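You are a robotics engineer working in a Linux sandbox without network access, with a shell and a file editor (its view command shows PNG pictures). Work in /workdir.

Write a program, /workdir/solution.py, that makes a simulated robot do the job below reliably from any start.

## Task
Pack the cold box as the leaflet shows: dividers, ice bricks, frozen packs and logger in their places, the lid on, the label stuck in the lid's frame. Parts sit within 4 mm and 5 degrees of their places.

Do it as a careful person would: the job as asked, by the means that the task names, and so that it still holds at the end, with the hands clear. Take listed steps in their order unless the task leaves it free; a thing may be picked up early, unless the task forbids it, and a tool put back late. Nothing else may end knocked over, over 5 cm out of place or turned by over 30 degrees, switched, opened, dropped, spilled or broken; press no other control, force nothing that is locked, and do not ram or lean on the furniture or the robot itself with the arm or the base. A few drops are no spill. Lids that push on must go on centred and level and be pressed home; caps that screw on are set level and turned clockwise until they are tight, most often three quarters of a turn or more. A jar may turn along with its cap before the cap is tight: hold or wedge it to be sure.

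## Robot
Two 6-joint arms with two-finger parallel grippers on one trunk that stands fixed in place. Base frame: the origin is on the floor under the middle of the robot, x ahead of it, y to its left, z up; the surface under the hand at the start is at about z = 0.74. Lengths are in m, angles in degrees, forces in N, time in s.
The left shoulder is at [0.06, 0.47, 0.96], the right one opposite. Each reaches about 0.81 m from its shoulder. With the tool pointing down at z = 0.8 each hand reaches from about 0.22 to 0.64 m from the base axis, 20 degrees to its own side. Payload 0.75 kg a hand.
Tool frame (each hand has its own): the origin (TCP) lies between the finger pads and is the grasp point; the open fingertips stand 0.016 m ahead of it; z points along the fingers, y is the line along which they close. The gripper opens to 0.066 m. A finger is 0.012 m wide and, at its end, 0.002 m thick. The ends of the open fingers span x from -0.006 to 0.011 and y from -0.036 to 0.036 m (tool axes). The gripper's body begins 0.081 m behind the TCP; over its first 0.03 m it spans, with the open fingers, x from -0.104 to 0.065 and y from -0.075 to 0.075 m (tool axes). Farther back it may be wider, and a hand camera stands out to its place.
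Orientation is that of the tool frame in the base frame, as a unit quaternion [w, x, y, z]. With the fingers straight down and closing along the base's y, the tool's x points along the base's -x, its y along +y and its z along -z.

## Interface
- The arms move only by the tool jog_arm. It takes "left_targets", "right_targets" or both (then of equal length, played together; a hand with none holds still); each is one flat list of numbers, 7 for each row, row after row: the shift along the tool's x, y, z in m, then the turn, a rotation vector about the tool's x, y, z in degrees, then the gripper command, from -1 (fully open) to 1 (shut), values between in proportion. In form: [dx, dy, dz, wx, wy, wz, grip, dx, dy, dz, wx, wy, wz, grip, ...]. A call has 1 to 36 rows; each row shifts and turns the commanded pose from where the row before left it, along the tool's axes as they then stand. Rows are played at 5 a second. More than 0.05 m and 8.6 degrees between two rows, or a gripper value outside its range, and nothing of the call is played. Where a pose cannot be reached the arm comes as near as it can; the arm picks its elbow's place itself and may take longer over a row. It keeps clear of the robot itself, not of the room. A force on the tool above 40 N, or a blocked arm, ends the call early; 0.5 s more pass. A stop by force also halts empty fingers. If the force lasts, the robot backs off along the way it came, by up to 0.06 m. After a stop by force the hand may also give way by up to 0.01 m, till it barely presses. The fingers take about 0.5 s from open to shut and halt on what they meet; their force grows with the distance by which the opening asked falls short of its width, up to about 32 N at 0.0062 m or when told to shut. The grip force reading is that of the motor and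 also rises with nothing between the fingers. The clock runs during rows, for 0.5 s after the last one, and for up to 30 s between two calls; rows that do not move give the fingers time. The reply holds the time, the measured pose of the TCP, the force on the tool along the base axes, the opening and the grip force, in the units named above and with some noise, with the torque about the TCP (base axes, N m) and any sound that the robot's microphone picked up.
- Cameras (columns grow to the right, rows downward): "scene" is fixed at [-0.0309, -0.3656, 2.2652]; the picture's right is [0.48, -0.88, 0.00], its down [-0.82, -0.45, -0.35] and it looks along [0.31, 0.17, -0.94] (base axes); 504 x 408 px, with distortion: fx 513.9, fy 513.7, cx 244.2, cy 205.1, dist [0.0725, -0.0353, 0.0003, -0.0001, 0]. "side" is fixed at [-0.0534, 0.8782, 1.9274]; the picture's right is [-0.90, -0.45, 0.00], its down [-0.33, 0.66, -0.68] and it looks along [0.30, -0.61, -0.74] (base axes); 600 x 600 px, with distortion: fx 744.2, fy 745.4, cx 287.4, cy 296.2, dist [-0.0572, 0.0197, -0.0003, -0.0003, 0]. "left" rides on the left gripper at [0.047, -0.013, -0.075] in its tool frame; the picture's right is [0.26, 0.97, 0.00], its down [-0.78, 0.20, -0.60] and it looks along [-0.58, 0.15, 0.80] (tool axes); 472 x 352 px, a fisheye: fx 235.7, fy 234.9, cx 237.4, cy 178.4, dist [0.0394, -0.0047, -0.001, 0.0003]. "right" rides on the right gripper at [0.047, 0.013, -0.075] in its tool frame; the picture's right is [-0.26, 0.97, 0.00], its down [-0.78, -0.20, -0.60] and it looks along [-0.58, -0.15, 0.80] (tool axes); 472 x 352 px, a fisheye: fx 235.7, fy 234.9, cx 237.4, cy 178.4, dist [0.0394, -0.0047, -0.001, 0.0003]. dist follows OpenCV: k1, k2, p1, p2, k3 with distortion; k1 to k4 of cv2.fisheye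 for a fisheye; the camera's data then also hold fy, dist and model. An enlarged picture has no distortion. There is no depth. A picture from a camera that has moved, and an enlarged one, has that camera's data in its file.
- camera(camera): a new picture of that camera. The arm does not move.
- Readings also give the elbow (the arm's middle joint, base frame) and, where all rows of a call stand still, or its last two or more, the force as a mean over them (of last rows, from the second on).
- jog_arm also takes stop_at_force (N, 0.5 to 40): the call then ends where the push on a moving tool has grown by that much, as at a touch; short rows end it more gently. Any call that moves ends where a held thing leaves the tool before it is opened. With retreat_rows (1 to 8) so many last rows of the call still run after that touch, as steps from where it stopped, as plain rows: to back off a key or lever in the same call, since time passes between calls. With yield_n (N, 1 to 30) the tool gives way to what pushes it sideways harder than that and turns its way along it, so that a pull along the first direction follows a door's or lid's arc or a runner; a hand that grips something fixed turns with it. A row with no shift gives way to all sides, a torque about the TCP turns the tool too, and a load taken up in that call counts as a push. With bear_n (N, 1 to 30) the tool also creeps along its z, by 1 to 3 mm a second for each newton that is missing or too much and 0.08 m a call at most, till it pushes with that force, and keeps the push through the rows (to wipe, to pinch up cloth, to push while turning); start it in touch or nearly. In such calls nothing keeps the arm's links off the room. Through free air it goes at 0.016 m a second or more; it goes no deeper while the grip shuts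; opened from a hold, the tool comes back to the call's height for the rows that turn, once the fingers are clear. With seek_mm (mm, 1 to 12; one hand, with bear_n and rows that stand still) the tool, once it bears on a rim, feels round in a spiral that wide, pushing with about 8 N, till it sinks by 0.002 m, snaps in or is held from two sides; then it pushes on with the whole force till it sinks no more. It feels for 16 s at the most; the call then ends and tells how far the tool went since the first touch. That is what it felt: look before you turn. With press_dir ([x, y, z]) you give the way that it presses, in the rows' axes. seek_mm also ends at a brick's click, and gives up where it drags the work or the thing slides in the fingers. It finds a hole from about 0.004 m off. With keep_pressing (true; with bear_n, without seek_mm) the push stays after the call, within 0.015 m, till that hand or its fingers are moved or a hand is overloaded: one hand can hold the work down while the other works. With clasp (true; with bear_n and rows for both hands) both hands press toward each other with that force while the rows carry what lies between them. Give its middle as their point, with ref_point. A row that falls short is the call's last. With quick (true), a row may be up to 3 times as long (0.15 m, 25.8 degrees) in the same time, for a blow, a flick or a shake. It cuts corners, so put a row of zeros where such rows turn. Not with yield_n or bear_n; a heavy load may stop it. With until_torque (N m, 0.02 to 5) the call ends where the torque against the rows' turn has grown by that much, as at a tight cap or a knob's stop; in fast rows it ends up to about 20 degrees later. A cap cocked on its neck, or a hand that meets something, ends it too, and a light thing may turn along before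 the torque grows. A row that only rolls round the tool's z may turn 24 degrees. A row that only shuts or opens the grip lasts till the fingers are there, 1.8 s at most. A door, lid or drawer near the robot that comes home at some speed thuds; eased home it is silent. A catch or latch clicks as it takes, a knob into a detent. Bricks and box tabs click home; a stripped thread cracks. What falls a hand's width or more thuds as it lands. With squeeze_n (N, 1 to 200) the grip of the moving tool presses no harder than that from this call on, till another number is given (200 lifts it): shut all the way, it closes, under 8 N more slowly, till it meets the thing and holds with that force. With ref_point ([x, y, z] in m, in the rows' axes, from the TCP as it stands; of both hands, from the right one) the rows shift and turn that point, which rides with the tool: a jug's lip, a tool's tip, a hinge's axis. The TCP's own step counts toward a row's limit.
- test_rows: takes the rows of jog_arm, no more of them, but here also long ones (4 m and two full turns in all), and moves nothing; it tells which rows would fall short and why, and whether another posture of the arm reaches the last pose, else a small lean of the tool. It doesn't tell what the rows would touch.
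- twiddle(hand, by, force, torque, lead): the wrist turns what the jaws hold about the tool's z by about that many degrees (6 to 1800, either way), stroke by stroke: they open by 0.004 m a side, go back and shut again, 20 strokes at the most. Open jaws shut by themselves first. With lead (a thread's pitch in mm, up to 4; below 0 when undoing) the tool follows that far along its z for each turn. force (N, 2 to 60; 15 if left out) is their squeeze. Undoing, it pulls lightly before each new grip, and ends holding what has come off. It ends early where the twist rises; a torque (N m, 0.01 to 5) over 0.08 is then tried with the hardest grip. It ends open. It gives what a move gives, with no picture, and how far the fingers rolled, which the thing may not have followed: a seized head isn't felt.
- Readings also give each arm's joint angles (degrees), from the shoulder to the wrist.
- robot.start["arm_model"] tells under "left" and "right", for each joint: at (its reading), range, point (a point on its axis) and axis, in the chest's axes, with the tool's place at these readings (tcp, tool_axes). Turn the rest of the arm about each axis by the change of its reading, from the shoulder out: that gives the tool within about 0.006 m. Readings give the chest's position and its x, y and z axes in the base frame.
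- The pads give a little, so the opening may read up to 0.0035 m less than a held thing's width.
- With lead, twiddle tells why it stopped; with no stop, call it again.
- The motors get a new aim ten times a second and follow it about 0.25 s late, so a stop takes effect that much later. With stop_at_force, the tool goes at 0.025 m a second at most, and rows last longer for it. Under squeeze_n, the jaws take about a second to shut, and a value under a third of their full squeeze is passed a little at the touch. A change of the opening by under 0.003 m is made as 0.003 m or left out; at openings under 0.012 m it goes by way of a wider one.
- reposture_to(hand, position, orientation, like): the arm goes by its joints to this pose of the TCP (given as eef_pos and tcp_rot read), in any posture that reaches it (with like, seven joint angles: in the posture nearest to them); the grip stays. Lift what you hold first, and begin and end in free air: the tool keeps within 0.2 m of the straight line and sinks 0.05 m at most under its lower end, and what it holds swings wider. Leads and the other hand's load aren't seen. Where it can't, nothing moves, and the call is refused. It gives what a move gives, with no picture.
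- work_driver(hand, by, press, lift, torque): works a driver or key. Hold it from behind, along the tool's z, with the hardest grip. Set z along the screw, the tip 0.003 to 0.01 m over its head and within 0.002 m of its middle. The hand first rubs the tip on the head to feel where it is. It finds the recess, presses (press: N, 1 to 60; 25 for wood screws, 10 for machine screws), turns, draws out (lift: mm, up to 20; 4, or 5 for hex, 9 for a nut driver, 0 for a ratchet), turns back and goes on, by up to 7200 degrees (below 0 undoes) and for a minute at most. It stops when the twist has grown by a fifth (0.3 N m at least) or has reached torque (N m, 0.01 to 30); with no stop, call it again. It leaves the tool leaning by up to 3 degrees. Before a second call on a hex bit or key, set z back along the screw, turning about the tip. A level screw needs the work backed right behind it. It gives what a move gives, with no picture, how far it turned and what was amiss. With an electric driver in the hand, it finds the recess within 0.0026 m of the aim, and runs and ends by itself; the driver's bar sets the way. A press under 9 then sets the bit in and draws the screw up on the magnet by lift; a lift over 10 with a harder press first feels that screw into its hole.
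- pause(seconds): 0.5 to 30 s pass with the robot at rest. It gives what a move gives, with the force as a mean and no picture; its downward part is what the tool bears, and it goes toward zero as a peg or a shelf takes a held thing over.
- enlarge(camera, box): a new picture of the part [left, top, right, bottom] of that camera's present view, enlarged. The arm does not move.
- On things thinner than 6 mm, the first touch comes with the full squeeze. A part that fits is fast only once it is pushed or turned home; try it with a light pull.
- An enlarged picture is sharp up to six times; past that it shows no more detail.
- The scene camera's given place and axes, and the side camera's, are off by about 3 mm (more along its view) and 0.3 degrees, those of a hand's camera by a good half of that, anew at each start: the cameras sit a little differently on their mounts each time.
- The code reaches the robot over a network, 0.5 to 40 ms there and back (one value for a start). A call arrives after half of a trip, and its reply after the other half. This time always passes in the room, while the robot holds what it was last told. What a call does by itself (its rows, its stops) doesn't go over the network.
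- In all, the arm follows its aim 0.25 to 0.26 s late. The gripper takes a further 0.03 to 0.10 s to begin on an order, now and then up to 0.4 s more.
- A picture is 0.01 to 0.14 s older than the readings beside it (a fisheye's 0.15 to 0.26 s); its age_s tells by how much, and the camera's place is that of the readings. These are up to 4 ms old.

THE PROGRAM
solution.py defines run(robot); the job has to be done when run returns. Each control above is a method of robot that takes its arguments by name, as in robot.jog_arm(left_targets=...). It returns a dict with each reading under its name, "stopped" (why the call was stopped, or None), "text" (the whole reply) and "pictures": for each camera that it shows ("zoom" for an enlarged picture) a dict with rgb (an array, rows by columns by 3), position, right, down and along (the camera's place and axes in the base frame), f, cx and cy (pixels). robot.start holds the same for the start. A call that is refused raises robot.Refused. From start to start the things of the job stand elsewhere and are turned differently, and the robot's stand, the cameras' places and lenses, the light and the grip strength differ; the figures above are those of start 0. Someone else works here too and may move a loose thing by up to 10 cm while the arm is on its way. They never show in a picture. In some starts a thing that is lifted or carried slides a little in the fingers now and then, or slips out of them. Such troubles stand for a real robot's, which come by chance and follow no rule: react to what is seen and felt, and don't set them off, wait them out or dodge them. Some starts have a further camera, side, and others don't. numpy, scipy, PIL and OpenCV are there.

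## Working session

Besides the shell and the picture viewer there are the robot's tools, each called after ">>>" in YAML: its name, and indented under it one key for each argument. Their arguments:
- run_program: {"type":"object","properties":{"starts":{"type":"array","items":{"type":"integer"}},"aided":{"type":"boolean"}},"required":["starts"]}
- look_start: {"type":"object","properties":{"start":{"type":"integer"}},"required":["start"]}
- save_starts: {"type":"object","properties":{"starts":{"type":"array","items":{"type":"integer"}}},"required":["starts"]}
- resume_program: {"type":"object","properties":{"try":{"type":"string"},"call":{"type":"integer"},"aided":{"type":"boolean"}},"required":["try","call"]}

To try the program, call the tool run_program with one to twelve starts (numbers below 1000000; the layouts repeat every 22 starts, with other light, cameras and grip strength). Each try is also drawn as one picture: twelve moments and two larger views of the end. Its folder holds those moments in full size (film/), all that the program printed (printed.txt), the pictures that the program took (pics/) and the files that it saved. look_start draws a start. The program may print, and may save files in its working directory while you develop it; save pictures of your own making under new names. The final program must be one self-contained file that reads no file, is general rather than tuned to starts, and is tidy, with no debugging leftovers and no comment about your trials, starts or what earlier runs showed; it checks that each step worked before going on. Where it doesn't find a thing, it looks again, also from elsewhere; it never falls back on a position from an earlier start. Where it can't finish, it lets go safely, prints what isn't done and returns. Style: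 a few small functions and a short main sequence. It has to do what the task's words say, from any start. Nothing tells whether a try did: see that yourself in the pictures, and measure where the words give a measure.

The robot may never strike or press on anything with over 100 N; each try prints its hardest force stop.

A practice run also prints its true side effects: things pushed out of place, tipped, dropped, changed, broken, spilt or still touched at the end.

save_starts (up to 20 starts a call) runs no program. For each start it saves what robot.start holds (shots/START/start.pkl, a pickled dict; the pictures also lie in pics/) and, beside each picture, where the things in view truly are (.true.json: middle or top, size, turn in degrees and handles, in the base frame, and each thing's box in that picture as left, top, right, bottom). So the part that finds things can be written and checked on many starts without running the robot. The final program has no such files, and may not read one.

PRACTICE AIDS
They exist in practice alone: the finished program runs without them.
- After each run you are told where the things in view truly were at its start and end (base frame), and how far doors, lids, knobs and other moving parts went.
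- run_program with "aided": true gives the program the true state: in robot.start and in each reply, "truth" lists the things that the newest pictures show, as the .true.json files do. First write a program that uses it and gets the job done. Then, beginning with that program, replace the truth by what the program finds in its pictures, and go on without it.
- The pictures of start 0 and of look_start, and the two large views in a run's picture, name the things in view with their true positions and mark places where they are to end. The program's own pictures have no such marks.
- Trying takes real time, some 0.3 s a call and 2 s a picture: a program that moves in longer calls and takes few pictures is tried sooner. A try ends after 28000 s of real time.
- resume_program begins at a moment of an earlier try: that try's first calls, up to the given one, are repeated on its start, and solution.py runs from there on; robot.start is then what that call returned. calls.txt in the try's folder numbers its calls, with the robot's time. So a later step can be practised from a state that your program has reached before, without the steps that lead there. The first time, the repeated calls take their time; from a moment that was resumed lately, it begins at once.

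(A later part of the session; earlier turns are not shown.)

```bash
cd /workdir && cat src/f_job.py
```

```text
# ---------------------------------------------------------------- packing

# For each part: its height, its thickness where it is gripped, its weight, how far below its top the
# fingertips take it, how far off its middle they may do so, its sideways play in its place, how far to
# the side its lowest edge lies, the levels below the rim where that may catch and where it comes to rest,
# the least share of its edges that a hand's camera finds, and how much too high it may look when it is down.
Part = namedtuple("Part", "height thickness weight bite shift play seam lips floor share proud")
PARTS = {
    "divider": Part(0.110, 0.004, 0.2, 0.018, 0.058, 0.0003, 0, [0], FLOOR - RIM, 0.4, 0.004),
    "brick": Part(0.122, 0.022, 3.7, 0.021, 0.050, 0.0035, 0, [0, -0.032], FLOOR - RIM, 0.6, 0.008),
    "pack": Part(0.128, 0.026, 2.0, 0.026, 0.030, 0.003, 0.007, [0, -0.032], FLOOR - RIM, 0.06, 0.012),
    "logger": Part(0.085, 0.018, 0.5, 0.015, 0.012, 0.002, 0, [-0.060], -0.1025, 0.6, 0.005),
    "lid": Part(0.030, 0.022, 0.5, -0.005, 0.044, 0.0003, 0, [0], -0.010, 0.65, 0.003),
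}


def watch(bench, arm):
    """Sets the idle hand beside the box, from where it sees a held part face on."""
    post = bench.box.pose @ tool(0, 0.27 * arm.sign, 0.17, 50 * DEG, -90 * arm.sign * DEG)
    arm.bend_wrist(1)
    if norm(gap(arm.pose, post)) > 0.1:
        arm.asked = OPEN
        arm.move(raised(arm.pose, 1.04), post)
        bench.look([arm])


def calibrate(bench, arm):
    """Learns from the box how the arm and its camera truly stand."""
    arm.move(bench.box.pose @ tool(-0.06, 0.06 * arm.sign, 0.07, 10 * DEG))
    arm.find_mount()
    bench.look([arm])
    watch(bench, arm)


def lowered(bench, slot, part, level, lean=0.0):
    """The pose of a part that has its foot at that level in the slot and leans sideways."""
    pivot = max(level, (level + part.lips[-1]) / 2)
    return bench.box.pose @ slot @ pose(z=pivot, rx=lean) @ pose(z=level - pivot + part.height)


def lowest_level(bench, arm, thing, slot, grip):
    """How deep the hand can take the thing before it would touch the box or what is in it."""
    part = PARTS[thing.name]
    hull, level = apply(grip, arm.hull(part.thickness + 0.005)), part.floor
    while level < 0 and min(bench.room(apply(lowered(bench, slot, part, level), hull), thing).values()) < 0.002:
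        level += 0.003
    return level


def way_in(thing, grip):
    """The hand's poses on its way to a grip: where it looks, where its fingers come round the thing, and the grip."""
    way = grip[:3, 2] if KINDS[thing.name].count > 1 else np.array([0, 0, -0.85])
    return [thing.pose @ pose(z=up) @ pose(*-back * way) @ grip for back, up in ((0.05, 0.02), (0.035, 0), (0, 0))]


def picking_cost(bench, arm, thing, grip):
    """How badly a grip suits the arm and the room where the thing stands; one that has failed costs more."""
    way, hull = way_in(thing, grip), arm.hull(PARTS[thing.name].thickness + 0.022)
    room = bench.room(np.concatenate([apply(hand, hull) for hand in way]), thing)
    gaps = [distance - 0.005 * other.clear for other, distance in room.items()]
    LAST["room"] = min(gaps, default=1)  # DEV
    return (np.interp(gaps, (-0.03, 0, 0.003, 0.012), (0.8, 0.2, 0.03, 0)).sum()
            + max(arm.strain(pose(z=lift) @ way[-1]) for lift in (0, 0.07))
            + 0.05 * sum(norm(apply(way[-1] - hand, WRIST)) < 0.025 for hand in bench.tried))


def choose_grip(bench, name, slot):
    """The arm, the waiting part and the grip on it that best suit the reach and the room at both ends of the way."""
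    part, things, options = PARTS[name], [thing for thing in bench.waiting[name] if thing in bench.known], []
    arms = [arm for arm in bench.arms if arm.sign != -KINDS[name].side]
    for arm, pitch, shift in product(arms, np.arange(-15, 66, 5) * DEG, np.arange(-7, 4) * part.shift / 7):
        grip = tips(shift, HANDLE * arm.sign * (name == "lid"), -part.bite, pitch)
        last = lowest_level(bench, arm, things[0], slot, grip)
        leans = {level: -arm.sign * part.play / (0.02 + max(part.lips[-1] - level, 0)) for level in np.linspace(0, last, 4)}
        cost = last + abs(shift) * (0.3 + 0.2 * part.weight) + 0.02 * abs(pitch - 25 * DEG)
        cost += max(arm.strain(lowered(bench, slot, part, *pair) @ grip) for pair in leans.items())
        for thing in things:
            if not options or cost < min(options)[0]:
                options.append((cost + picking_cost(bench, arm, thing, grip), len(options), arm, thing, grip))
                LAST[len(options) - 1] = np.array([pitch / DEG, shift, last, cost - last, options[-1][0] - cost, LAST["room"]])  # DEV
    log("  plan", round(min(options)[0], 3), min(options)[2].side, bench.ranks[min(options)[3]], LAST[min(options)[1]])  # DEV
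    return min(options)[2:]


def pick(bench, arm, thing, grip):
    """Takes the thing up, provided that it is where it is thought to be."""
    part, arm.asked = PARTS[thing.name], OPEN
    spread = slack(2, 2, 1, 0.7, 0.3, 5 if thing.name == "logger" else 1)
    before = way_in(thing, grip)[0]
    bench.tried.append(thing.pose @ grip)
    arm.move(raised(arm.pose, 1.0), raised(before, 1.0), before)
    if bench.look([arm], thing, spread)[0] < part.share:
        raise Mishap("the " + thing.name + " is not where it was")
    _, near, hand = way_in(thing, grip)
    arm.asked = part.thickness + 0.022
    arm.move(near, speed=0.06)
    arm.move(hand, speed=0.05, free=False)
    if arm.pose[2, 3] > hand[2, 3] + 0.009:
        raise Mishap("the fingers do not get round the " + thing.name)
    arm.grip(0)
    if abs(arm.opening - part.thickness) > 0.002 + 0.2 * part.thickness:
        raise Mishap("the fingers missed the " + thing.name)
    arm.take(thing, inv(grip) @ pose(*six(grip @ inv(arm.pose) @ thing.pose) * [1, 0, 1, 0, 1, 0]), part.weight, part.thickness)
    log("  in hand", six(grip @ arm.hold) / U)  # DEV
    arm.move(pose(z=0.07) @ arm.pose, speed=0.08, free=False)


def lower(bench, arm, slot, level, **options):
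    """Takes the held part's foot to that level, leaning it if the arm's reach needs that; gives how far it stays short."""
    part = PARTS[arm.held.name]
    for lean in np.arange(0, 12, 0.25) * DEG:
        goal = lowered(bench, slot, part, level, -arm.sign * lean) @ inv(arm.hold)
        if arm.stretch(arm.reading_for(goal)) < STRETCH - 0.002:
            break
    arm.move(raised(arm.pose, goal[2, 3]), goal, **options)
    arm.place(); log("   lower", round(level, 3), "lean", round(lean / DEG, 1), "foot", np.round(six(inv(bench.box.pose @ slot) @ arm.held.pose @ pose(z=-part.height)) / U, 1))  # DEV
    return arm.pose[2, 3] - goal[2, 3]


def look_at_load(bench, arm, scales):
    """Finds with both hands' cameras how the held part sits in the fingers, seeking wider if it has slid."""
    thing = arm.held
    for k in scales:
        spread = slack(5 * k, 0.7, 5 * k, 2 if thing is bench.lid else 0.5, 5 * k, 0.7)
        if bench.look([bench.other(arm), arm], thing, spread)[0] > (0.48 if thing.clear else 0.7):
            break
        if len(scales) > 1: log("EVENT wider look")  # DEV


def insert(bench, arm, slot):
    """Works the held part into its slot as deep as the hand can follow; tells whether it went in."""
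    part = PARTS[arm.held.name]
    lower(bench, arm, slot, 0.03)
    lower(bench, arm, slot, 0.015, speed=0.05)
    look_at_load(bench, arm, (1, 2, 3))
    level, last = 0.015, lowest_level(bench, arm, arm.held, slot, inv(arm.hold))
    for lip in part.lips:
        lower(bench, arm, slot @ pose(y=-part.seam * (lip < 0)), lip + 0.003, speed=0.04, free=level > 0)
        level = max(lip - 0.018, part.floor)
        if lower(bench, arm, slot, level, speed=0.004 if lip == part.lips[-1] else 0.008, wobble=0.0035, free=False) > 0.006:
            return False
    if level < last + 0.004:
        return True
    look_at_load(bench, arm, [0.5])
    levels = np.linspace(level, last, 2 + int((level - last) / 0.03))[1:]
    return all(lower(bench, arm, slot, level, speed=0.015, wobble=0.002, free=False) < 0.012 for level in levels)


def put_in(bench, arm, slot):
    """Inserts the held part, aiming a little differently each time that it catches, and lets it go."""
    name = arm.held.name
    across = arm.sign * (MM + PARTS[name].play / 3)
    aims = [slot @ pose(x * MM, y * across) for x, y in ((-0.5, 0.3), (-2.5, 2), (0, -1.5), (-3, 0), (1.5, 2), (0, -3))]
    try:
        if not any(insert(bench, arm, aim) or log("RETRY") for aim in aims):
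            raise Mishap("the " + name + " does not go in")
    except Mishap:
        slipped_in = not arm.held and norm(gap(arm.pose @ arm.hold, bench.box.pose @ slot)[:2]) < 0.02
        if not slipped_in:
            raise
    arm.let_go()


def dab(bench, x, y, height):
    """Presses the nearer hand's fingertips on a point of the box or in it; gives how far they stay above it."""
    arm = bench.left if y >= 0 else bench.right
    pitch = np.interp(abs(y), (0, 0.125), (25 * DEG, 0))
    over, onto = (bench.box.pose @ tips(x, y, height + z, pitch, -90 * arm.sign * DEG) for z in (0.018, -0.012))
    arm.asked = 0
    arm.move(raised(arm.pose, over[2, 3]), raised(over, arm.pose[2, 3] - 0.05), over, speed=0.08)
    arm.move(onto, speed=0.02, free=False)
    return arm.pose[2, 3] - onto[2, 3] - 0.012


def is_seated(bench, thing, slot):
    """Tells whether the thing is seen to be down in its slot."""
    part = PARTS[thing.name]
    home = thing.pose = lowered(bench, slot, part, part.floor)
    shares = bench.look(sorted(bench.arms, key=lambda arm: -arm.pose[2, 3]), thing, slack(2, 1.5, 8, 1, 1, 1))
    log("  SEAT", thing.name, np.round(shares, 2), np.round(six(inv(home) @ thing.pose) / U, 1))  # DEV
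    return max(shares) > max(part.share, 0.3) and thing.pose[2, 3] < home[2, 3] + part.proud


def press_home(bench, thing, slot):
    """Presses on the thing's top; tells whether it is then felt or seen to be down."""
    log("PRESS", thing.name)  # DEV
    part = PARTS[thing.name]
    for arm in bench.arms:
        watch(bench, arm)
    proud = dab(bench, 0, slot[1, 3], part.floor + part.height)
    log("  proud", proud)  # DEV
    for arm in bench.arms:
        watch(bench, arm)
    return is_seated(bench, thing, slot) or abs(proud) < 0.006


def stow(bench, name, y):
    """Puts one part of that kind into the slot that lies y from the box's middle."""
    step(name, round(y, 3))  # DEV
    part, slot = PARTS[name], pose(y=y)
    bench.find(name)
    arm, thing, grip = choose_grip(bench, name, slot)
    watch(bench, bench.other(arm))
    pick(bench, arm, thing, grip)
    put_in(bench, arm, slot)
    log("  in hand", six(grip @ arm.hold) / U)  # DEV
    if not (thing is not bench.lid and is_seated(bench, thing, slot) or press_home(bench, thing, slot)):
        raise Mishap("the " + name + " is not down in its place")
    bench.waiting[name].remove(thing)
    bench.packed[thing], thing.weight = slot @ pose(z=part.floor + part.height), float(part.play < MM)
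```

```bash
cd /workdir && cat src/e_scene.py src/g_label.py src/h_main.py; cat mk.sh; cat exps/all2.py
```

```text
# ---------------------------------------------------------------- the bench

# For each kind: its model, their number, their spacing, the height of their tops and the side of the table.
Kind = namedtuple("Kind", "make count spacing top side")
KINDS = {
    "box": Kind(make_box, 1, 0, RIM, 0),
    "lid": Kind(make_lid, 1, 0, TABLE + 0.030, 0),
    "divider": Kind(make_divider, 6, 0.040, TABLE + 0.114, -1),
    "brick": Kind(make_brick, 3, 0.058, TABLE + 0.126, 1),
    "pack": Kind(make_pack, 4, 0.064, TABLE + 0.132, 1),
    "logger": Kind(make_logger, 1, 0, TABLE + 0.085, -1),
    "label": Kind(make_label, 1, 0, TABLE + 0.075, -1),
}


def slack(*values):
    """How far a thing may be from where it is thought to be, from mm along its axes and degrees round them."""
    return np.repeat([MM, DEG], 3) * values


class Bench:
    """The two arms and what they know of the things."""

    def __init__(self, robot):
        self.robot = robot
        self.left, self.right = self.arms = Arm(robot, "left"), Arm(robot, "right")
        self.waiting = {name: [kind.make() for _ in range(kind.count)] for name, kind in KINDS.items()}
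        self.ranks = {thing: rank for row in self.waiting.values() for rank, thing in enumerate(row)}
        self.box, self.lid, self.label = (self.waiting[name][0] for name in ("box", "lid", "label"))
        self.known, self.packed, self.tried = [], {self.box: np.eye(4)}, []

    def other(self, arm):
        return self.left if arm is self.right else self.right

    def forget(self, things):
        self.known = [thing for thing in self.known if thing not in things]

    def room(self, points, without):
        """How near the points come to each of the things round them."""
        near = [t for t in self.known if t is not without and norm(t.pose[:2, 3] - points[0, :2]) < 0.35]
        return {thing: thing.distance(points) for thing in near}

    def look(self, arms, loose=None, spread=np.zeros(6)):
        """Finds the hands, the box and one loose thing in the hands' pictures; gives the share of that
        thing's edges found in each picture."""
        holder = next((arm for arm in arms if loose and arm.held is loose), None)
        was, stood = holder.hold if holder else loose and loose.pose, self.box.pose
        unsure = np.r_[slack(0.6, 0.6, 0, 0, 0, 0.15), spread]
        doubt = block_diag(*[arm.prior() for arm in arms], np.diag(unsure ** 2 + 1e-12))
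        mean, shares = np.zeros(len(doubt)), []

        def place(step):
            *hands, drift, shift = (mean + step).reshape(-1, 6)
            for thing, inside in self.packed.items():
                thing.pose = stood @ pose(*drift) @ inside
            if holder:
                holder.hold = was @ pose(*shift)
            elif loose:
                loose.pose = was @ pose(*shift)
            for arm, local in zip(arms, hands):
                arm.local = local
                arm.place()
            view.pose = viewer.place()

        for viewer in arms:
            view, fingers = viewer.picture(), [finger for arm in arms for finger in arm.fingers]
            step, doubt, scores = fit(view, self.known, place, np.linalg.cholesky(doubt), fingers)
            mean = mean + step
            shares.append(scores[self.known.index(loose or self.box)][0])
            log("  see", viewer.side[0], np.round(shares[-1], 2), loose and np.round(mean[-6:] / U, 1), "box", np.round(six(self.box.pose) / U, 1)[[0, 1, 5]], " ".join(f"{t.name[:2]}{s:.2f}/{h:.0f}" for t, (s, h) in zip(self.known, scores) if h > 8)); note(view, viewer, self.known)  # DEV
        for i, arm in enumerate(arms):
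            arm.learn(doubt[6 * i:6 * i + 6, 6 * i:6 * i + 6])
        if loose: tru(loose, self.box)  # DEV
        return shares

    def close_up(self, middle, half, camera="scene"):
        """A fixed camera's enlarged picture of what lies round that point."""
        wide = View(self.robot.start["pictures"][camera])
        at = np.clip(wide.project(middle), 0, wide.size)
        reach = half / norm(middle - wide.pose[:3, 3]) * wide.data["f"] * wide.size / wide.size[1]
        box = np.r_[np.maximum(at - reach, 0), np.minimum(at + reach, wide.size)]
        return View(seen(self.robot.enlarge(camera=camera, box=[int(v) for v in box]))["pictures"]["zoom"])

    def from_above(self, middle, half):
        """The nearer hand's picture of what lies round that point."""
        arm = self.left if middle[1] > 0 else self.right
        x, y = (middle - arm.shoulder)[:2]
        arm.asked = OPEN
        arm.move(raised(arm.pose, 1.02), tool(*middle[:2], 1.03 + 0.4 * half, 45 * DEG, np.arctan2(y, x)) @ pose(z=0.03))
        return arm.picture()

    def survey(self, row, show):
        """Seeks a row of like things in the pictures that show(point, reach) takes; tells whether they were found."""
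        kind, ranks = KINDS[row[0].name], np.array([self.ranks[thing] for thing in row])
        offsets = kind.spacing * (ranks - (ranks[0] + ranks[-1]) / 2)

        def arrange(T):
            for thing, offset in zip(row, offsets):
                thing.pose = T @ pose(y=offset)

        middle = np.array([0.52, 0.38 * kind.side, kind.top])
        turns = np.arange(-60, 61, 3) if kind.side else np.arange(-30, 31, 1.5)
        rough = search(show(middle, 0.33), row, arrange, middle, 0.25, turns * DEG, 3 * MM)
        size = np.hypot(*abs(row[0].edges[:, :2]).max(0) + (0, offsets[-1]))
        view = show(rough[:3, 3] - (0, 0, 0.03), max(size + 0.015, 0.09))
        spread = [3 * MM, 3 * MM, np.clip(4 * MM / size, 2 * DEG, 8 * DEG)]
        scores = fit(view, row, lambda u: arrange(rough @ pose(u[0], u[1], rz=u[2])), spread, self.known, 300, 1.0)[2]
        log("survey", row[0].name, np.round(six(row[0].pose) / U, 1), np.array(scores)[:, 0], np.array(scores)[:, 1]); note(view, None, row, row[0].name)  # DEV
        found = min(scores)[0] > (0.35 if row[0].clear else 0.55) and min(hits for _, hits in scores) > 40
        self.known += row if found else []
        return found

    def find(self, name):
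        """Makes sure that the place of a waiting thing of that kind is known."""
        row = self.waiting[name]
        if any(thing in self.known for thing in row):
            return
        for arm in self.arms:
            arm.park()
        fixed = [partial(self.close_up, camera=camera) for camera in ("scene", "side") if camera in self.robot.start["pictures"]]
        for show in *fixed, self.from_above:
            if self.survey(row, show) or len(row) > 1 and self.survey(row[:1], show):
                return
            log("EVENT not seen", name)  # DEV
        raise Mishap("no " + name + " is to be seen")


# ---------------------------------------------------------------- the label

FAR_END, LID_TOP = 0.057, 0.020

# The fingertips' way down to the lid. The label's far edge trails on the lid, and its glue takes only at the end.
DESCENT = [(-0.023, 0.067, 13), (-0.0373, 0.044, 18), (-0.0395, 0.037, 19), (-0.0412, 0.030, 20), (-0.0418, 0.020, 22)]


def pinch(x, z, slope, swing):
    """The tool's pose in the label's frame, with one finger above the label and one below it."""
    return pose(x, 0, z, ry=slope * DEG) @ tips(0, 0, 0, 90 * DEG, swing, -90 * DEG)


def peel(bench, arm, swing):
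    """Takes the label off its dispenser by the end that stands out."""
    label, arm.asked = bench.label, 0.02
    above = raised(label.pose @ pinch(-0.04, 0, 0, swing), 1.04)
    arm.bend_wrist(-1)
    arm.move(above)
    for x, z in (-0.08, 0.04), (-0.068, 0.008):
        arm.move(label.pose @ pinch(x, z, 30, swing), speed=0.1)
        if bench.look([arm], label, slack(2, 2, 1, 0.7, 0.3, 1.5))[0] < 0.6:
            raise Mishap("the label is not where it was")
    grip = pinch(-0.042, 0.002, 28, swing)
    arm.move(label.pose @ pinch(-0.062, 0.004, 28, swing), label.pose @ grip, speed=0.03)
    arm.grip(0)
    arm.take(label, inv(grip))
    bench.forget([label])
    way = [label.pose @ pinch(-0.04, z, slope, swing) for z, slope in ((0.012, 26), (0.03, 20), (0.06, 10))]
    arm.move(*way, speed=0.03, free=False)
    arm.move(above)


def sight_label(bench):
    """The label's pose in the lid's frame, as told by the blue band at its far end; None if that is not seen."""
    lid = bench.lid
    view = bench.close_up(lid.pose[:3, 3], 0.11)
    camera = inv(lid.pose) @ view.pose

    def place(u):
        view.pose = lid.pose @ pose(u[0], u[1], rz=u[2]) @ camera

    s0 = fit(view, [lid], place, [3 * MM, 3 * MM, 0.5 * DEG], fine=1.0)
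    ticks = np.arange(-0.09, 0.09, 0.5 * MM)
    plane = np.stack([*np.meshgrid(ticks, ticks), np.full((len(ticks),) * 2, MM)], -1)
    blue = np.nan_to_num(sample(view.log, view.project(apply(lid.pose, plane))) @ (0, -1, 1))
    mask = cv2.morphologyEx(np.uint8(blue > np.median(blue) + 0.22), cv2.MORPH_OPEN, None)
    note(view, None, [lid], "sight")  # DEV
    for outline in cv2.findContours(mask, cv2.RETR_EXTERNAL, cv2.CHAIN_APPROX_SIMPLE)[0]:
        middle, size, turn = cv2.minAreaRect(np.float32(ticks[outline]))
        if np.allclose(sorted(size), (0.019, 0.076), atol=0.008):
            log("  sight", np.round(six(pose(*middle, rz=((turn + 45) % 90 - 45) * DEG) @ pose(x=min(size) / 2 - FAR_END)) / U, 1)[[0, 1, 5]], np.round(np.array(size) / MM, 1), round(s0[2][0][0], 2), [(t["centre"], t["yaw"], t["tilt"], t["foot_top_z"][0]) for n in ("lid", "label") for t in truth(LAST, n)])  # DEV
            return pose(*middle, rz=((turn + 45) % 90 - 45) * DEG) @ pose(x=min(size) / 2 - FAR_END)
    return None


def is_near(miss, limit):
    return max(norm(miss[:2, 3]), FAR_END * abs(heading(miss))) < limit


def lay(bench, arm, swing):
    """Steers the held label's far end into the lid's frame and lays it down."""
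    lid, aim, gain = bench.lid, np.eye(4), 0.7
    arm.move(lid.pose @ pinch(-0.04, 0.115, 0, swing), lid.pose @ pinch(*DESCENT[0], swing))
    bench.look([bench.other(arm), arm])
    for limit in np.linspace(2 * MM, 2.8 * MM, 6):
        for stage, near in zip(DESCENT[1:], (1, 1, limit, limit + 0.6 * MM)):
            arm.move(lid.pose @ aim @ pinch(*stage, swing), speed=0.02)
            miss = sight_label(bench)
            if miss is None:
                raise Mishap("the label is not in the fingers")
            lifted = lid.pose @ aim @ pinch(*DESCENT[0], swing)
            aim, gain = inv(pose(*gain * six(miss))) @ aim, 0.35 if is_near(miss, 8 * MM) else 0.7
            if not is_near(miss, near):
                break
        else:
            return
        log("RETRY label")  # DEV
        dab(bench, 0.075, 0.06, LID_TOP)
        arm.move(lifted, pose(0.02, 0, 0.04) @ lifted, lid.pose @ aim @ pinch(*DESCENT[0], swing), speed=0.03)
        watch(bench, bench.other(arm))
    raise Mishap("the label does not come to lie in the frame")


def stick_label(bench):
    """The right hand brings the label and the left rubs it down, from its far end on."""
    step("label")  # DEV
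    holder, lid = bench.right, bench.lid
    for arm in bench.arms:
        watch(bench, arm)
    if sight_label(bench) is None:
        bench.find("label")
        watch(bench, bench.left)
        swing = np.clip(10 * DEG - heading(bench.label.pose), -15 * DEG, 25 * DEG)
        peel(bench, holder, swing)
        lay(bench, holder, swing)
        for x in 0.047, 0.028:
            dab(bench, x, 0, LID_TOP)
        holder.grip(0.004)
        holder.held = None
        holder.move(lid.pose @ pinch(-0.078, 0.02, 22, swing), speed=0.015, free=False)
        holder.move(lid.pose @ pose(y=-0.1) @ pinch(-0.13, 0.1, 10, swing))
    for x in 0.009, -0.009, -0.028, -0.047:
        dab(bench, x, 0, LID_TOP)
    watch(bench, bench.left)
    miss = sight_label(bench)
    if miss is None or not is_near(miss, 4 * MM):
        raise Mishap("the label does not lie in the lid's frame")


# ---------------------------------------------------------------- the job

def prepare(bench):
    """Finds the things and sets up both arms."""
    for arm in bench.arms:
        arm.park()
    bench.forget(bench.ranks)
    for row in bench.waiting.values():
        bench.survey(row, bench.close_up)
    bench.find("box")
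    for arm in bench.arms:
        calibrate(bench, arm)


def stand_back(bench):
    """Puts what a hand still holds back where it stood and takes both hands away."""
    for arm in bench.arms:
        if arm.held:
            hand = arm.source @ inv(arm.hold)
            arm.move(raised(arm.pose, 1.06), raised(hand, 1.06), pose(z=0.06) @ hand)
            arm.move(hand, speed=0.015, wobble=0.002, free=False)
        arm.let_go()
    for arm in bench.arms:
        arm.park()


def works(bench, action, *details):
    """Runs a step; tells whether it went well."""
    try:
        action(bench, *details)
    except (Mishap, bench.robot.Refused) as mishap:
        print("Trouble:", mishap)
        log("EVENT", mishap); shots(bench, (0.5, 0, 0.8), 0.45, "mishap")  # DEV
        return False
    return True


def persist(bench, name, action, *details):
    """Tries a step up to five times, looking for its thing anew each time; tells whether it got done."""
    bench.tried = []
    for _ in range(5):
        if works(bench, action, *details):
            save(bench, name + str(len(bench.waiting[name])))  # DEV
            return True
        if not any(works(bench, stand_back) for _ in range(3)):
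            break
        bench.forget(bench.waiting[name])
    return False


def job(bench):
    slots = {"divider": GROOVES, "brick": (-0.088, 0.018, 0.124), "pack": (-0.054, -0.016, 0.052, 0.090),
             "logger": [POCKET], "lid": [0]}
    steps = [("box", prepare), *((name, stow, name, y) for name in slots for y in slots[name]), ("label", stick_label)]
    if bench.known: steps = steps[len(bench.packed):]  # DEV
    while steps and persist(bench, *steps[0]):
        steps.pop(0)
    print("Not done: " + ", ".join(name for name, *_ in steps) if steps else "The box is packed.")
#!/bin/sh
# mk.sh EXP [state.pkl]
cd /workdir && cat src/*.py devtail.py exp1.py exps/$1.py > solution.py
if [ -n "$2" ]; then python - "$2" >> solution.py <<'P'
import sys,base64,pickle,numpy as np
import zlib
print("STATE =",repr(base64.b64encode(open(sys.argv[1],'rb').read())))
P
else echo "STATE = None" >> solution.py; fi
python -m py_compile solution.py
def main(robot):
    job(setup(robot, STATE) if STATE else Bench(robot))
```

```bash
cd /workdir && cat src/b_vision.py src/c_things.py
```

```text
# ---------------------------------------------------------------- pictures and edge fitting

class View:
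    """A picture with its lens and the pose of its camera."""

    def __init__(self, picture):
        self.data = picture
        self.pose = np.eye(4)
        self.pose[:3] = np.column_stack([picture[k] for k in ("right", "down", "along", "position")])
        self.pose = pose(*six(self.pose))
        self.size = np.array(picture["rgb"].shape[1::-1])
        self.log = np.log(cv2.GaussianBlur(picture["rgb"].astype(np.float32), (0, 0), 0.6) + 10)
        if picture.get("model") == "fisheye":
            rows, columns = np.indices(self.log.shape[:2])
            self.log[np.hypot(columns - picture["cx"], rows - picture["cy"]) > 1.09 * picture["f"]] = np.nan

    def pixels(self, points):
        """Where points that are given in the camera's frame show in the picture."""
        c, (x, y, z) = self.data, np.moveaxis(points, -1, 0)
        if c.get("model") == "fisheye":
            radius = np.hypot(x, y) + 1e-12
            angle = np.arctan2(radius, z)
            scale = angle * np.polyval([*c["dist"][::-1], 1], np.minimum(angle, 1.5) ** 2) / radius
        else:
            scale = 1 / np.maximum(z, 1e-6)
            if c.get("model") == "radial":
                scale = scale * np.polyval([c["dist"][1], c["dist"][0], 1], (x * x + y * y) * scale ** 2)
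        return np.stack([c["f"] * x * scale + c["cx"], c.get("fy", c["f"]) * y * scale + c["cy"]], -1)

    def project(self, points):
        return self.pixels(apply(inv(self.pose), points))


def sample(image, pixels):
    """The image at a grid of pixel positions; not a number outside it."""
    grid = np.clip(pixels, -9, 9999).astype(np.float32)
    return cv2.remap(image, grid[..., 0], grid[..., 1], cv2.INTER_LINEAR, borderValue=(np.nan,) * 3)


def edge_hits(view, pixels, normals, contrast, reach):
    """The four clearest edges across each model point: their offsets in pixels and strengths from 0 to 1."""
    offsets = np.arange(-reach - 2, reach + 3)
    line = pixels[:, None] + offsets[:, None] * normals[:, None]
    along = normals[:, None, ::-1] * [1.5, -1.5]
    profile = np.mean([sample(view.log, line + k * along) for k in (-1, 0, 1)], 0)
    slope = profile[:, 2:] - profile[:, :-2]
    signed = np.einsum("nmc,nc->nm", slope, contrast[:, :3])
    rise = np.nan_to_num(np.maximum(signed, 0) + contrast[:, 3:] * norm(slope, axis=2))
    before, at, after = rise[:, :-2], rise[:, 1:-1], rise[:, 2:]
    strength = np.where((at > before) & (at >= after), at ** 2 / (at ** 2 + 0.06 ** 2), 0)
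    offset = offsets[2:-2] + np.clip((after - before) / np.maximum(4 * at - 2 * before - 2 * after, 1e-6), -0.5, 0.5)
    best = np.argsort(-strength, 1)[:, :4]
    return np.take_along_axis(offset, best, 1), np.take_along_axis(strength, best, 1)


def settle(slopes, offset, strength, weight, here, tries, fine):
    """The change of the unknowns (in units of their spread) that best lays the model points on edges."""
    count = len(here)
    starts = np.random.default_rng(0).normal(size=(tries, count)) * 1.3 - here
    starts[0] = 0

    def pull(steps, width):
        miss = offset - (steps @ slopes.T)[..., None]
        return miss, strength * np.exp(-0.5 * (miss / width) ** 2)

    def merit(steps, width):
        return pull(steps, width)[1].max(2) @ weight - 0.5 * ((here + steps) ** 2).sum(1)

    width = max(fine, 0.4 * np.median(norm(slopes, axis=1))) if tries > 1 else 1.5 * fine
    steps = starts[np.argsort(-merit(starts, width))[:40]]
    for width in np.geomspace(width, fine, 14):
        miss, near = pull(steps, width)
        trust = weight / (near.sum(2) + 0.3) / fine ** 2
        normal = (slopes.T * (trust * near.sum(2))[:, None]) @ slopes + np.eye(count)
        push = (trust * (near * miss).sum(2)) @ slopes - here - steps
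        steps = steps + np.linalg.solve(normal, push[..., None])[..., 0]
    best = np.argmax(merit(steps, fine))
    return steps[best], inv(normal[best])


def fit(view, things, place, spread, blockers=(), tries=1500, fine=0.8):
    """Lays the edges of things on a picture.

    place(unknowns) sets the poses of the camera and the things; spread is how far each unknown may be
    off. Gives the unknowns, their covariance and, for each thing, the share of its edge points in view
    that were found and their number.
    """
    spread = np.diag(spread) if np.ndim(spread) == 1 else spread
    here = np.zeros(len(spread))

    def shown(unknowns, aside=0):
        place(spread @ unknowns)
        points = [e[:, :3] + bool(aside) * 0.2 * MM * e[:, aside:aside + 3] for e in edges]
        return view.project(np.concatenate([apply(t.pose, p) for t, p in zip(things, points)]))

    for starts in (tries, 1, 1):
        place(spread @ here)
        edges = [t.outline(view, [*things, *blockers]) for t in things]
        owner = np.repeat(np.arange(len(things)), [len(e) for e in edges])
        if len(owner) < 8:
            return spread @ here, spread @ spread.T, [(0.0, 0)] * len(things)
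        pixels = shown(here)
        tangent, inward = shown(here, 3) - pixels, shown(here, 6) - pixels
        normals = tangent[:, ::-1] * [1, -1] / (norm(tangent, axis=1)[:, None] + 1e-12)
        normals *= np.where((normals * inward).sum(1) < 0, -1, 1)[:, None]
        moves = np.array([shown(here + 0.01 * unit) - pixels for unit in np.eye(len(here))])
        slopes = (moves * normals).sum(2).T / 0.01
        reach = int(np.clip(3 * np.percentile(norm(slopes, axis=1), 80), 5, 60)) if starts > 1 else int(5 * fine)
        offset, strength = edge_hits(view, pixels, normals, np.concatenate(edges)[:, 9:13], reach)
        weight = 0.5 * np.minimum(1, 4 * norm(tangent, axis=1)) * np.array([t.weight for t in things])[owner]
        step, covariance = settle(slopes, offset, strength, weight, here, starts, fine)
        here = here + step
    place(spread @ here)
    found = ((abs(offset - (slopes @ step)[:, None]) < 1.8 * fine) & (strength > 0.3)).any(1)
    view.marks = getattr(view, "marks", []) + [(shown(here), found)]  # DEV
    hits = np.bincount(owner, found, len(things))
    return spread @ here, spread @ covariance @ spread.T, [(h / max(len(e), 1), h) for h, e in zip(hits, edges)]


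def search(view, things, arrange, middle, span, turns, cell=2 * MM):
    """The pose near the middle at which the things, set by arrange(pose), best match the picture."""
    reach, margin = round(span / cell), round(0.24 / cell)
    ticks = np.arange(-2 * (reach + margin), 2 * (reach + margin) + 1) * cell / 2
    plane = np.stack([*np.meshgrid(ticks, ticks), np.zeros((len(ticks),) * 2)], -1) + middle
    flat = cv2.GaussianBlur(sample(view.log, view.project(plane)), (0, 0), 1.0)
    slope = np.nan_to_num([cv2.Sobel(flat, -1, 1 - k, k) / 2 for k in (0, 1)])
    eye, maps, best = view.pose[:3, 3], {}, (-1, None)

    def cells(points):
        return (eye + (points - eye) * ((middle[2] - eye[2]) / (points[:, 2:] - eye[2])) - middle)[:, :2] / cell

    def strength(sector, *contrast):
        across = slope[0] * np.float32(np.cos(sector * np.pi / 12)) + slope[1] * np.float32(np.sin(sector * np.pi / 12))
        square = (across ** 2).sum(2)
        rise = np.maximum(across @ np.float32(contrast[:3]), 0) + np.float32(contrast[3]) * np.sqrt(square)
        rise *= (square / ((slope ** 2).sum((0, 3)) + 1e-9)) ** 3
        return cv2.GaussianBlur(cv2.dilate(rise ** 2 / (rise ** 2 + 0.1 ** 2), None), (0, 0), 1.0)[::2, ::2].copy()

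    for turn in turns:
        arrange(pose(*middle, rz=turn))
        score, count = np.zeros((2 * reach + 1,) * 2, np.float32), 0
        for thing in things:
            edges = thing.outline(view, things)
            at, ahead, inside = (cells(apply(thing.pose, edges[:, :3] + k * MM)) for k in (0, edges[:, 3:6], edges[:, 6:9]))
            normals = (ahead - at)[:, ::-1] * [1, -1]
            normals *= np.where((normals * (inside - at)).sum(1) < 0, -1, 1)[:, None]
            for (i, j), normal, edge in zip(np.clip(at.round().astype(int) + margin, 0, 2 * margin), normals, edges):
                key = (round(np.arctan2(normal[1], normal[0]) * 12 / np.pi) % 24, *edge[9:13])
                if key not in maps:
                    maps[key] = strength(*key)
                score += maps[key][j:j + 2 * reach + 1, i:i + 2 * reach + 1]
            count += len(edges)
        _, top, _, (i, j) = cv2.minMaxLoc(score / max(count, 1))
        if top > best[0]:
            best = top, pose(*(middle + np.array([i - reach, j - reach, 0]) * cell), rz=turn)
    return best[1]


# ---------------------------------------------------------------- the things and their edges

TABLE, RIM, FLOOR = 0.740, 0.905, 0.763
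GROOVES = np.array([109, 71, 33, 3, -35, -73]) * MM
POCKET, HANDLE = -0.1187, 0.085

# How the inner side of an edge differs from the outer: in log red, green and blue, and in any way.
BRIGHT, DARK, ANY = (0.33, 0.33, 0.33, 0), (-0.33, -0.33, -0.33, 0), (0, 0, 0, 0.5)
WARM, BLUE, MEAT = (1, 0, -1, 0), (-0.7, 0, 0.7, 0), (0.6, -0.8, -0.2, 0)


def line(a, b, inward, contrast, faces=(0,) * 6, radius=0.0, pitch=4 * MM):
    """Points along an edge: place, tangent, inward direction, contrast, normals of the faces beside it, radius."""
    a, b = np.array(a, float), np.array(b, float)
    count = max(1, round(norm(b - a) / pitch))
    rest = np.r_[(b - a) / norm(b - a), inward, contrast, faces, radius]
    return [np.r_[a + (b - a) * (i + 0.5) / count, rest] for i in range(count)]


def rectangle(half_x, half_y, z, contrast, x=0.0, y=0.0):
    out = []
    for s in (-1, 1):
        out += line((x + s * half_x, y - half_y, z), (x + s * half_x, y + half_y, z), (-s, 0, 0), contrast)
        out += line((x - half_x, y + s * half_y, z), (x + half_x, y + s * half_y, z), (0, -s, 0), contrast)
    return out


def trace(points, contrast):
    """The edges of an outline, given in mm, that runs anticlockwise in the (x, z) plane."""
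    points = np.array(points) * MM
    return [e for a, b in zip(points, points[1:]) for e in line(a, b, np.cross(b - a, (0, 1, 0)) / norm(b - a), contrast)]


def prism(profile, half, contrast, radius=0.0, y=0.0):
    """The edges and the corners of an anticlockwise (x, z) profile drawn out along y, grown by the radius."""
    edges, across = [], np.array([0, 1.0, 0])
    ring = np.array([(x, y, z) for x, z in profile])
    normals = np.cross(across, np.roll(ring, -1, 0) - ring)
    normals /= norm(normals, axis=1)[:, None]
    for a, b, normal, before in zip(ring, np.roll(ring, -1, 0), normals, np.roll(normals, 1, 0)):
        edges += line(a - half * across, a + half * across, -normal - before, contrast, (*normal, *before), radius)
        for side in (across, -across):
            edges += line(a + half * side, b + half * side, -normal - side, contrast, (*normal, *side), radius)
    grown = radius * np.r_[np.eye(3), -np.eye(3)]
    return edges, [a + s * half * across + g for a in ring for s in (-1, 1) for g in grown]


def block(half_x, half_y, top, bottom, contrast, radius, y=0.0):
    x, high, low = half_x - radius, top - radius, bottom + radius
    return prism([(-x, low), (x, low), (x, high), (-x, high)], half_y - radius, contrast, radius, y)


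def corners(a, b):
    return list(product(*zip(a, b)))


class Thing:
    """Something with a pose, edges to find it by and convex solids that hide what lies behind it.

    Its frame lies in the middle of its top, with z up.
    """

    def __init__(self, name, edges, solids, clear=False):
        self.name, self.pose, self.clear, self.weight = name, np.eye(4), clear, 0.6 if clear else 1.0
        self.edges = np.array(edges).reshape(-1, 20)
        self.solids = [np.unique(ConvexHull(s).equations.round(6), axis=0) + [0, 0, 0, 0.2 * MM] for s in solids]

    def distance(self, points):
        """Roughly how near the points come to the thing."""
        local = apply(inv(self.pose), points)
        return min([(local @ planes[:, :3].T + planes[:, 3]).max(1).min() for planes in self.solids], default=1)

    def hides(self, eye, points):
        start = apply(inv(self.pose), eye)
        rays = apply(inv(self.pose), points) - start
        out = np.zeros(len(points), bool)
        for planes in self.solids:
            speed = rays @ planes[:, :3].T + 1e-12
            cuts = -(planes[:, :3] @ start + planes[:, 3]) / speed
            enters, leaves = np.where(speed < 0, cuts, 0).max(1), np.where(speed > 0, cuts, 1).min(1)
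            out |= enters < leaves
        return out

    def outline(self, view, blockers):
        """The edge points that the view shows; an edge between two faces counts where it is a silhouette."""
        eye = view.pose[:3, 3]
        rays = apply(inv(self.pose), eye) - self.edges[:, :3]
        lift = self.edges[:, 19]
        keep = ((rays * self.edges[:, 13:16]).sum(1) - lift) * ((rays * self.edges[:, 16:19]).sum(1) - lift) <= 0
        if self.clear and norm(rays[0]) < 0.6:
            keep &= self.edges[:, 12] == 0
        edges, rays = self.edges[keep], rays[keep]
        tangent, radius = edges[:, 3:6], edges[:, 19:]
        rays -= tangent * (rays * tangent).sum(1)[:, None]
        far = norm(rays, axis=1)[:, None] + 1e-9
        aside = np.cross(rays, tangent) / far
        aside *= -np.sign((aside * edges[:, 6:9]).sum(1))[:, None]
        edges[:, :3] += radius * (aside * np.sqrt(np.maximum(1 - (radius / far) ** 2, 0)) + rays * radius / far ** 2)
        points = apply(self.pose, edges[:, :3])
        if not len(points):
            return edges
        seen = np.isfinite(sample(view.log, view.project(points)[:, None])[:, 0, 0])
        for thing in blockers:
            if thing is not self or not self.clear:
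                seen[seen] = ~thing.hides(eye, points[seen])
        return edges[seen]


def make_box():
    floor, shelf = FLOOR - RIM, -0.063
    edges = rectangle(0.100, 0.159, 0, ANY) + rectangle(0.0805, 0.1395, 0, DARK) + rectangle(0.078, 0.137, -0.004, DARK)
    edges += rectangle(0.0243, 0.0103, shelf, DARK, y=POCKET)
    solids = [corners((-0.1, -0.159, TABLE - RIM), (0.1, 0.159, floor)), corners((-0.1, -0.137, floor), (0.1, -0.101, shelf))]
    wall = [(0, floor), (0, -0.004), (0.0025, 0), (0.022, 0), (0.022, floor)]
    for s in (-1, 1):
        solids.append([(s * (0.078 + out), y, z) for out, z in wall for y in (-0.159, 0.159)])
        solids.append([(x, s * (0.137 + out), z) for out, z in wall for x in (-0.1, 0.1)])
        for y in GROOVES:
            edges += line((s * 0.0835, y - 0.004, 0), (s * 0.0835, y + 0.004, 0), (-s, 0, 0), DARK)
            for t in (-1, 1):
                edges += line((s * 0.0805, y + t * 0.0047, 0), (s * 0.0835, y + t * 0.0047, 0), (0, -t, 0), DARK)
                edges += line((s * 0.078, y + t * 0.0023, -0.01), (s * 0.078, y + t * 0.0023, floor + 0.01), (0, -t, 0), DARK, pitch=0.01)
    return Thing("box", edges, solids)


def make_divider():
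    x, cut, low = 0.0825, 0.005, -0.110
    profile = [(cut - x, low), (x - cut, low), (x, low + cut), (x, -cut), (x - cut, 0), (cut - x, 0), (-x, -cut), (-x, low + cut)]
    edges, solid = prism(profile, 0.002, WARM)
    return Thing("divider", edges + rectangle(x - cut, 0.002, 0, BRIGHT), [solid])


def make_brick():
    edges, solid = block(0.075, 0.011, 0, -0.122, BLUE, 0.006)
    return Thing("brick", edges, [solid])


def make_pack():
    """A clear bag, known by its seams, the sausage in it and the sticker that some bags bear."""
    seams = [(75, 12, -126), (75, 12, 2), (56, 6, -1), (36, 14, -9), (-60, 13, -7), (-75, 3, -3), (-75, 4, -126)]
    sausage = [(-54, 0, -36), (-60, -1, -47), (-51, -2, -58), (-57, -2, -75), (-53, 0, -89), (-60, -2, -100),
               (-47, -1, -110), (-15, 1, -114), (21, 0, -109), (38, 1, -97), (38, 2, -51), (30, 1, -40),
               (38, 0, -26), (30, 4, -16), (-12, 5, -8), (-47, 5, -14), (-61, 3, -25), (-54, 0, -36)]
    sticker = [(-26, -8, -103), (1, -14, -62), (2, -12, -42), (38, -10, -40), (38, 0, -5), (-8, -3, -3),
               (-70, 2, -6), (-71, 1, -110)]
    edges = trace(seams, ANY) + trace(sausage, MEAT) + trace(sticker, BRIGHT)
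    solid = [*np.array(seams) * MM, *corners((-0.058, -0.014, -0.015), (0.036, 0.014, -0.115))]
    return Thing("pack", edges, [solid], clear=True)


def make_logger():
    edges, solid = block(0.023, 0.009, 0, -0.085, WARM, 0.003)
    return Thing("logger", edges, [solid])


def make_lid():
    edges, plate = block(0.100, 0.159, 0, -0.020, ANY, 0.003)
    edges += rectangle(0.061, 0.042, 0, DARK) + rectangle(0.0595, 0.0405, 0, BRIGHT)
    handles = [block(0.05, 0.011, 0.020, -0.004, ANY, 0.003, y) for y in (-HANDLE, HANDLE)]
    return Thing("lid", edges + handles[0][0] + handles[1][0], [plate, handles[0][1], handles[1][1]])


def make_label():
    x, y, band = 0.057, 0.038, 0.0378
    edges = line((-x, -y, 0), (-x, y, 0), (1, 0, 0), BRIGHT) + rectangle((x - band) / 2, y, 0, BLUE, x=(x + band) / 2)
    for s in (-1, 1):
        edges += line((-x, s * y, 0), (band, s * y, 0), (0, -s, 0), BRIGHT)
    return Thing("label", edges, [])


def make_finger(side):
    """A finger in the tool's frame as it stands when shut."""
    front, back, outer, low_back, low_outer = np.array([(8.5, 0, 16), (-1.2, 0, 16), (8.5, 2.1, 16), (-9.8, 2.3, -8), (13.1, 11.9, -6.5)]) * [MM, side * MM, MM]
    edges = line(front, back, (0, 0, -1), DARK, pitch=1.5 * MM) + line(back, low_back, (1, 0, 0), DARK, pitch=2 * MM)
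    edges += line(outer, low_outer, (0, -side, 0), DARK, pitch=2 * MM)
    root = corners((-0.025, side * 0.005, -0.036), (0.026, side * 0.029, -0.07))
    return Thing("finger", edges, [[front, back, outer, *root]])
```

```bash
cd /workdir && cat devtail.py exp1.py lg.sh; ls runs/026_start26; grep -n "lid" runs/026_start26/printed.txt | head -30
```

```text
import pickle, time
np.set_printoptions(precision=3, suppress=True, linewidth=250)
U = np.array([MM] * 3 + [DEG] * 3)
LOG = []
_f = open("log.txt", "w")
def log(*a):
    print(*a, file=_f, flush=True)
def keep(p, **k):
    d = dict(p, **k); d["png"] = cv2.imencode(".png", d.pop("rgb"))[1]; LOG.append(d)
def truth(d, n):
    return [t for t in d.get("truth") or [] if n in t["name"]]
LAST = {}
def seen(reply):
    LAST["truth"] = reply.get("truth"); return reply
def note(view, arm=None, things=(), tag=None):
    k = dict(cam=arm.side, felt=arm.felt, op=arm.opening, hand=arm.pose, t=arm.reply["t"]) if arm else dict(cam="scene")
    keep(view.data, tag=tag or LAST.get("tag", ""), marks=getattr(view, "marks", [])[-1:], pose=view.pose, truth=LAST.get("truth"), things=[(t.name, t.pose) for t in things], **k)
    log("  pic", len(LOG) - 1)
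def step(*a):
    LAST["tag"] = " ".join(map(str, a)); log("##", *a)
def tru(thing, box):
    at = apply(pose(0.411, -0.014, RIM) @ inv(box.pose) @ thing.pose, (0, 0, -dict(divider=0.055, brick=0.061, pack=0.064, logger=0.0425, lid=0.005).get(thing.name, 0)))
    ts = truth(LAST, thing.name)
    if ts:
        t = min(ts, key=lambda t: norm(at - t["centre"]))
        log("  TRUE", t["centre"], t["yaw"], t["tilt"], t["foot_top_z"], "est-true", np.round((at - t["centre"]) / MM, 1), "rot", np.round(six(inv(box.pose) @ thing.pose)[3:] / DEG, 1))
def zoom(robot, middle, half, cam="scene", tag=""):
    wide = View(robot.start["pictures"][cam])
    at = wide.project(np.array(middle)); w = half / norm(middle - wide.pose[:3, 3]) * wide.data["f"] * wide.size / wide.size[1]
    box = np.r_[np.maximum(at - w, 0), np.minimum(at + w, wide.size)]
    d = robot.enlarge(camera=cam, box=[int(v) for v in box]); keep(d["pictures"]["zoom"], tag=tag, cam=cam, truth=d.get("truth"))
    return View(d["pictures"]["zoom"])
def hpic(a, tag, box=None):
    d = a.robot.enlarge(camera=a.side, box=box) if box else a.robot.camera(camera=a.side)
    p = d["pictures"]["zoom" if box else a.side]; keep(p, tag=tag, cam=a.side, felt=a.felt, op=a.opening, q=a.reply[a.side + "_joint angles"], truth=d.get("truth")); return View(p)
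def run(robot):
    try: main(robot)
    finally: pickle.dump(LOG, open("log.pkl", "wb")); pickle.dump(JL, open("jl.pkl", "wb"))
JL = []
def setup(robot, state=None):
    if state:
        state = pickle.loads(__import__("zlib").decompress(__import__("base64").b64decode(state)))
        robot.start = state["start"]
    g = Bench(robot); g.things = list(g.ranks)
    if state:
        for t, p in zip(g.things, state["poses"]): t.pose = p
        g.waiting = {n: [g.things[i] for i in l] for n, l in state["waiting"].items()}; g.known = [g.things[i] for i in state["known"]]
        for i, T, w in state.get("packed", []): g.packed[g.things[i]] = T; g.things[i].weight = w
        for a, d in zip(g.arms, state["arms"]):
            a.__dict__.update(d); a.read(a.reply); a.held = None if d["held"] is None else g.things[d["held"]]
        return g
    for a in g.arms: a.park()
    for row in g.waiting.values(): g.survey(row, g.close_up)
    g.find("box")
    for a in g.arms: calibrate(g, a)
    return g
def save(g, name):
    st = dict(g.robot.start); st["pictures"] = {k: dict(p, rgb=np.zeros_like(p["rgb"])) for k, p in st["pictures"].items()}; T = list(g.ranks)
    arms = [dict({k: v for k, v in a.__dict__.items() if k not in ("robot", "fingers")}, held=T.index(a.held) if a.held else None) for a in g.arms]
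    d = dict(start=st, poses=[t.pose for t in T], arms=arms, known=[T.index(t) for t in g.known], packed=[(T.index(t), P, t.weight) for t, P in g.packed.items()], waiting={n: [T.index(t) for t in l] for n, l in g.waiting.items()})
    open(name + ".pkl", "wb").write(__import__("zlib").compress(pickle.dumps(d))); log("SAVE", name, max(g.left.reply["t"], g.right.reply["t"]))
def shots(g, at, half, tag):
    for cam in ("scene", "side"):
        if cam in g.robot.start["pictures"]: zoom(g.robot, np.array(at), half, cam, tag); log("  pic", len(LOG) - 1)
    for t in LOG[-1]["truth"] or []:
        if "lid" in t["name"] or "label" in t["name"]: log("  T", {k: v for k, v in t.items() if k != "box"})
#!/bin/bash
# lg.sh run start from to : compact log
f=$(printf "runs/%03d_start%s/log.txt" $1 $2)
sed -n "/$3/,/$4/p" $f | sed -E "s/np.float64\(([0-9.]{3,4})[0-9.]*\)/\1/g" | sed -E 's/\[ +/[/g; s/ +/ /g; s/ \]/]/g; s/ sd \[[^]]*\]//; s/ off \[[^]]*\]//; s/-0\.([] ])/0\1/g; s/([0-9])\.([] ])/\1\2/g' | cut -c1-${5:-130} | sed -z 's/\n pic/ #/g'
box1.pkl
brick0.pkl
brick1.pkl
brick2.pkl
calls.txt
divider0.pkl
divider1.pkl
divider2.pkl
divider3.pkl
divider4.pkl
divider5.pkl
film
film.png
jl.pkl
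log.pkl
log.txt
logger0.pkl
pack0.pkl
pack1.pkl
pack2.pkl
pack3.pkl
pics
printed.txt
solution.py
7:Not done: lid, label
```

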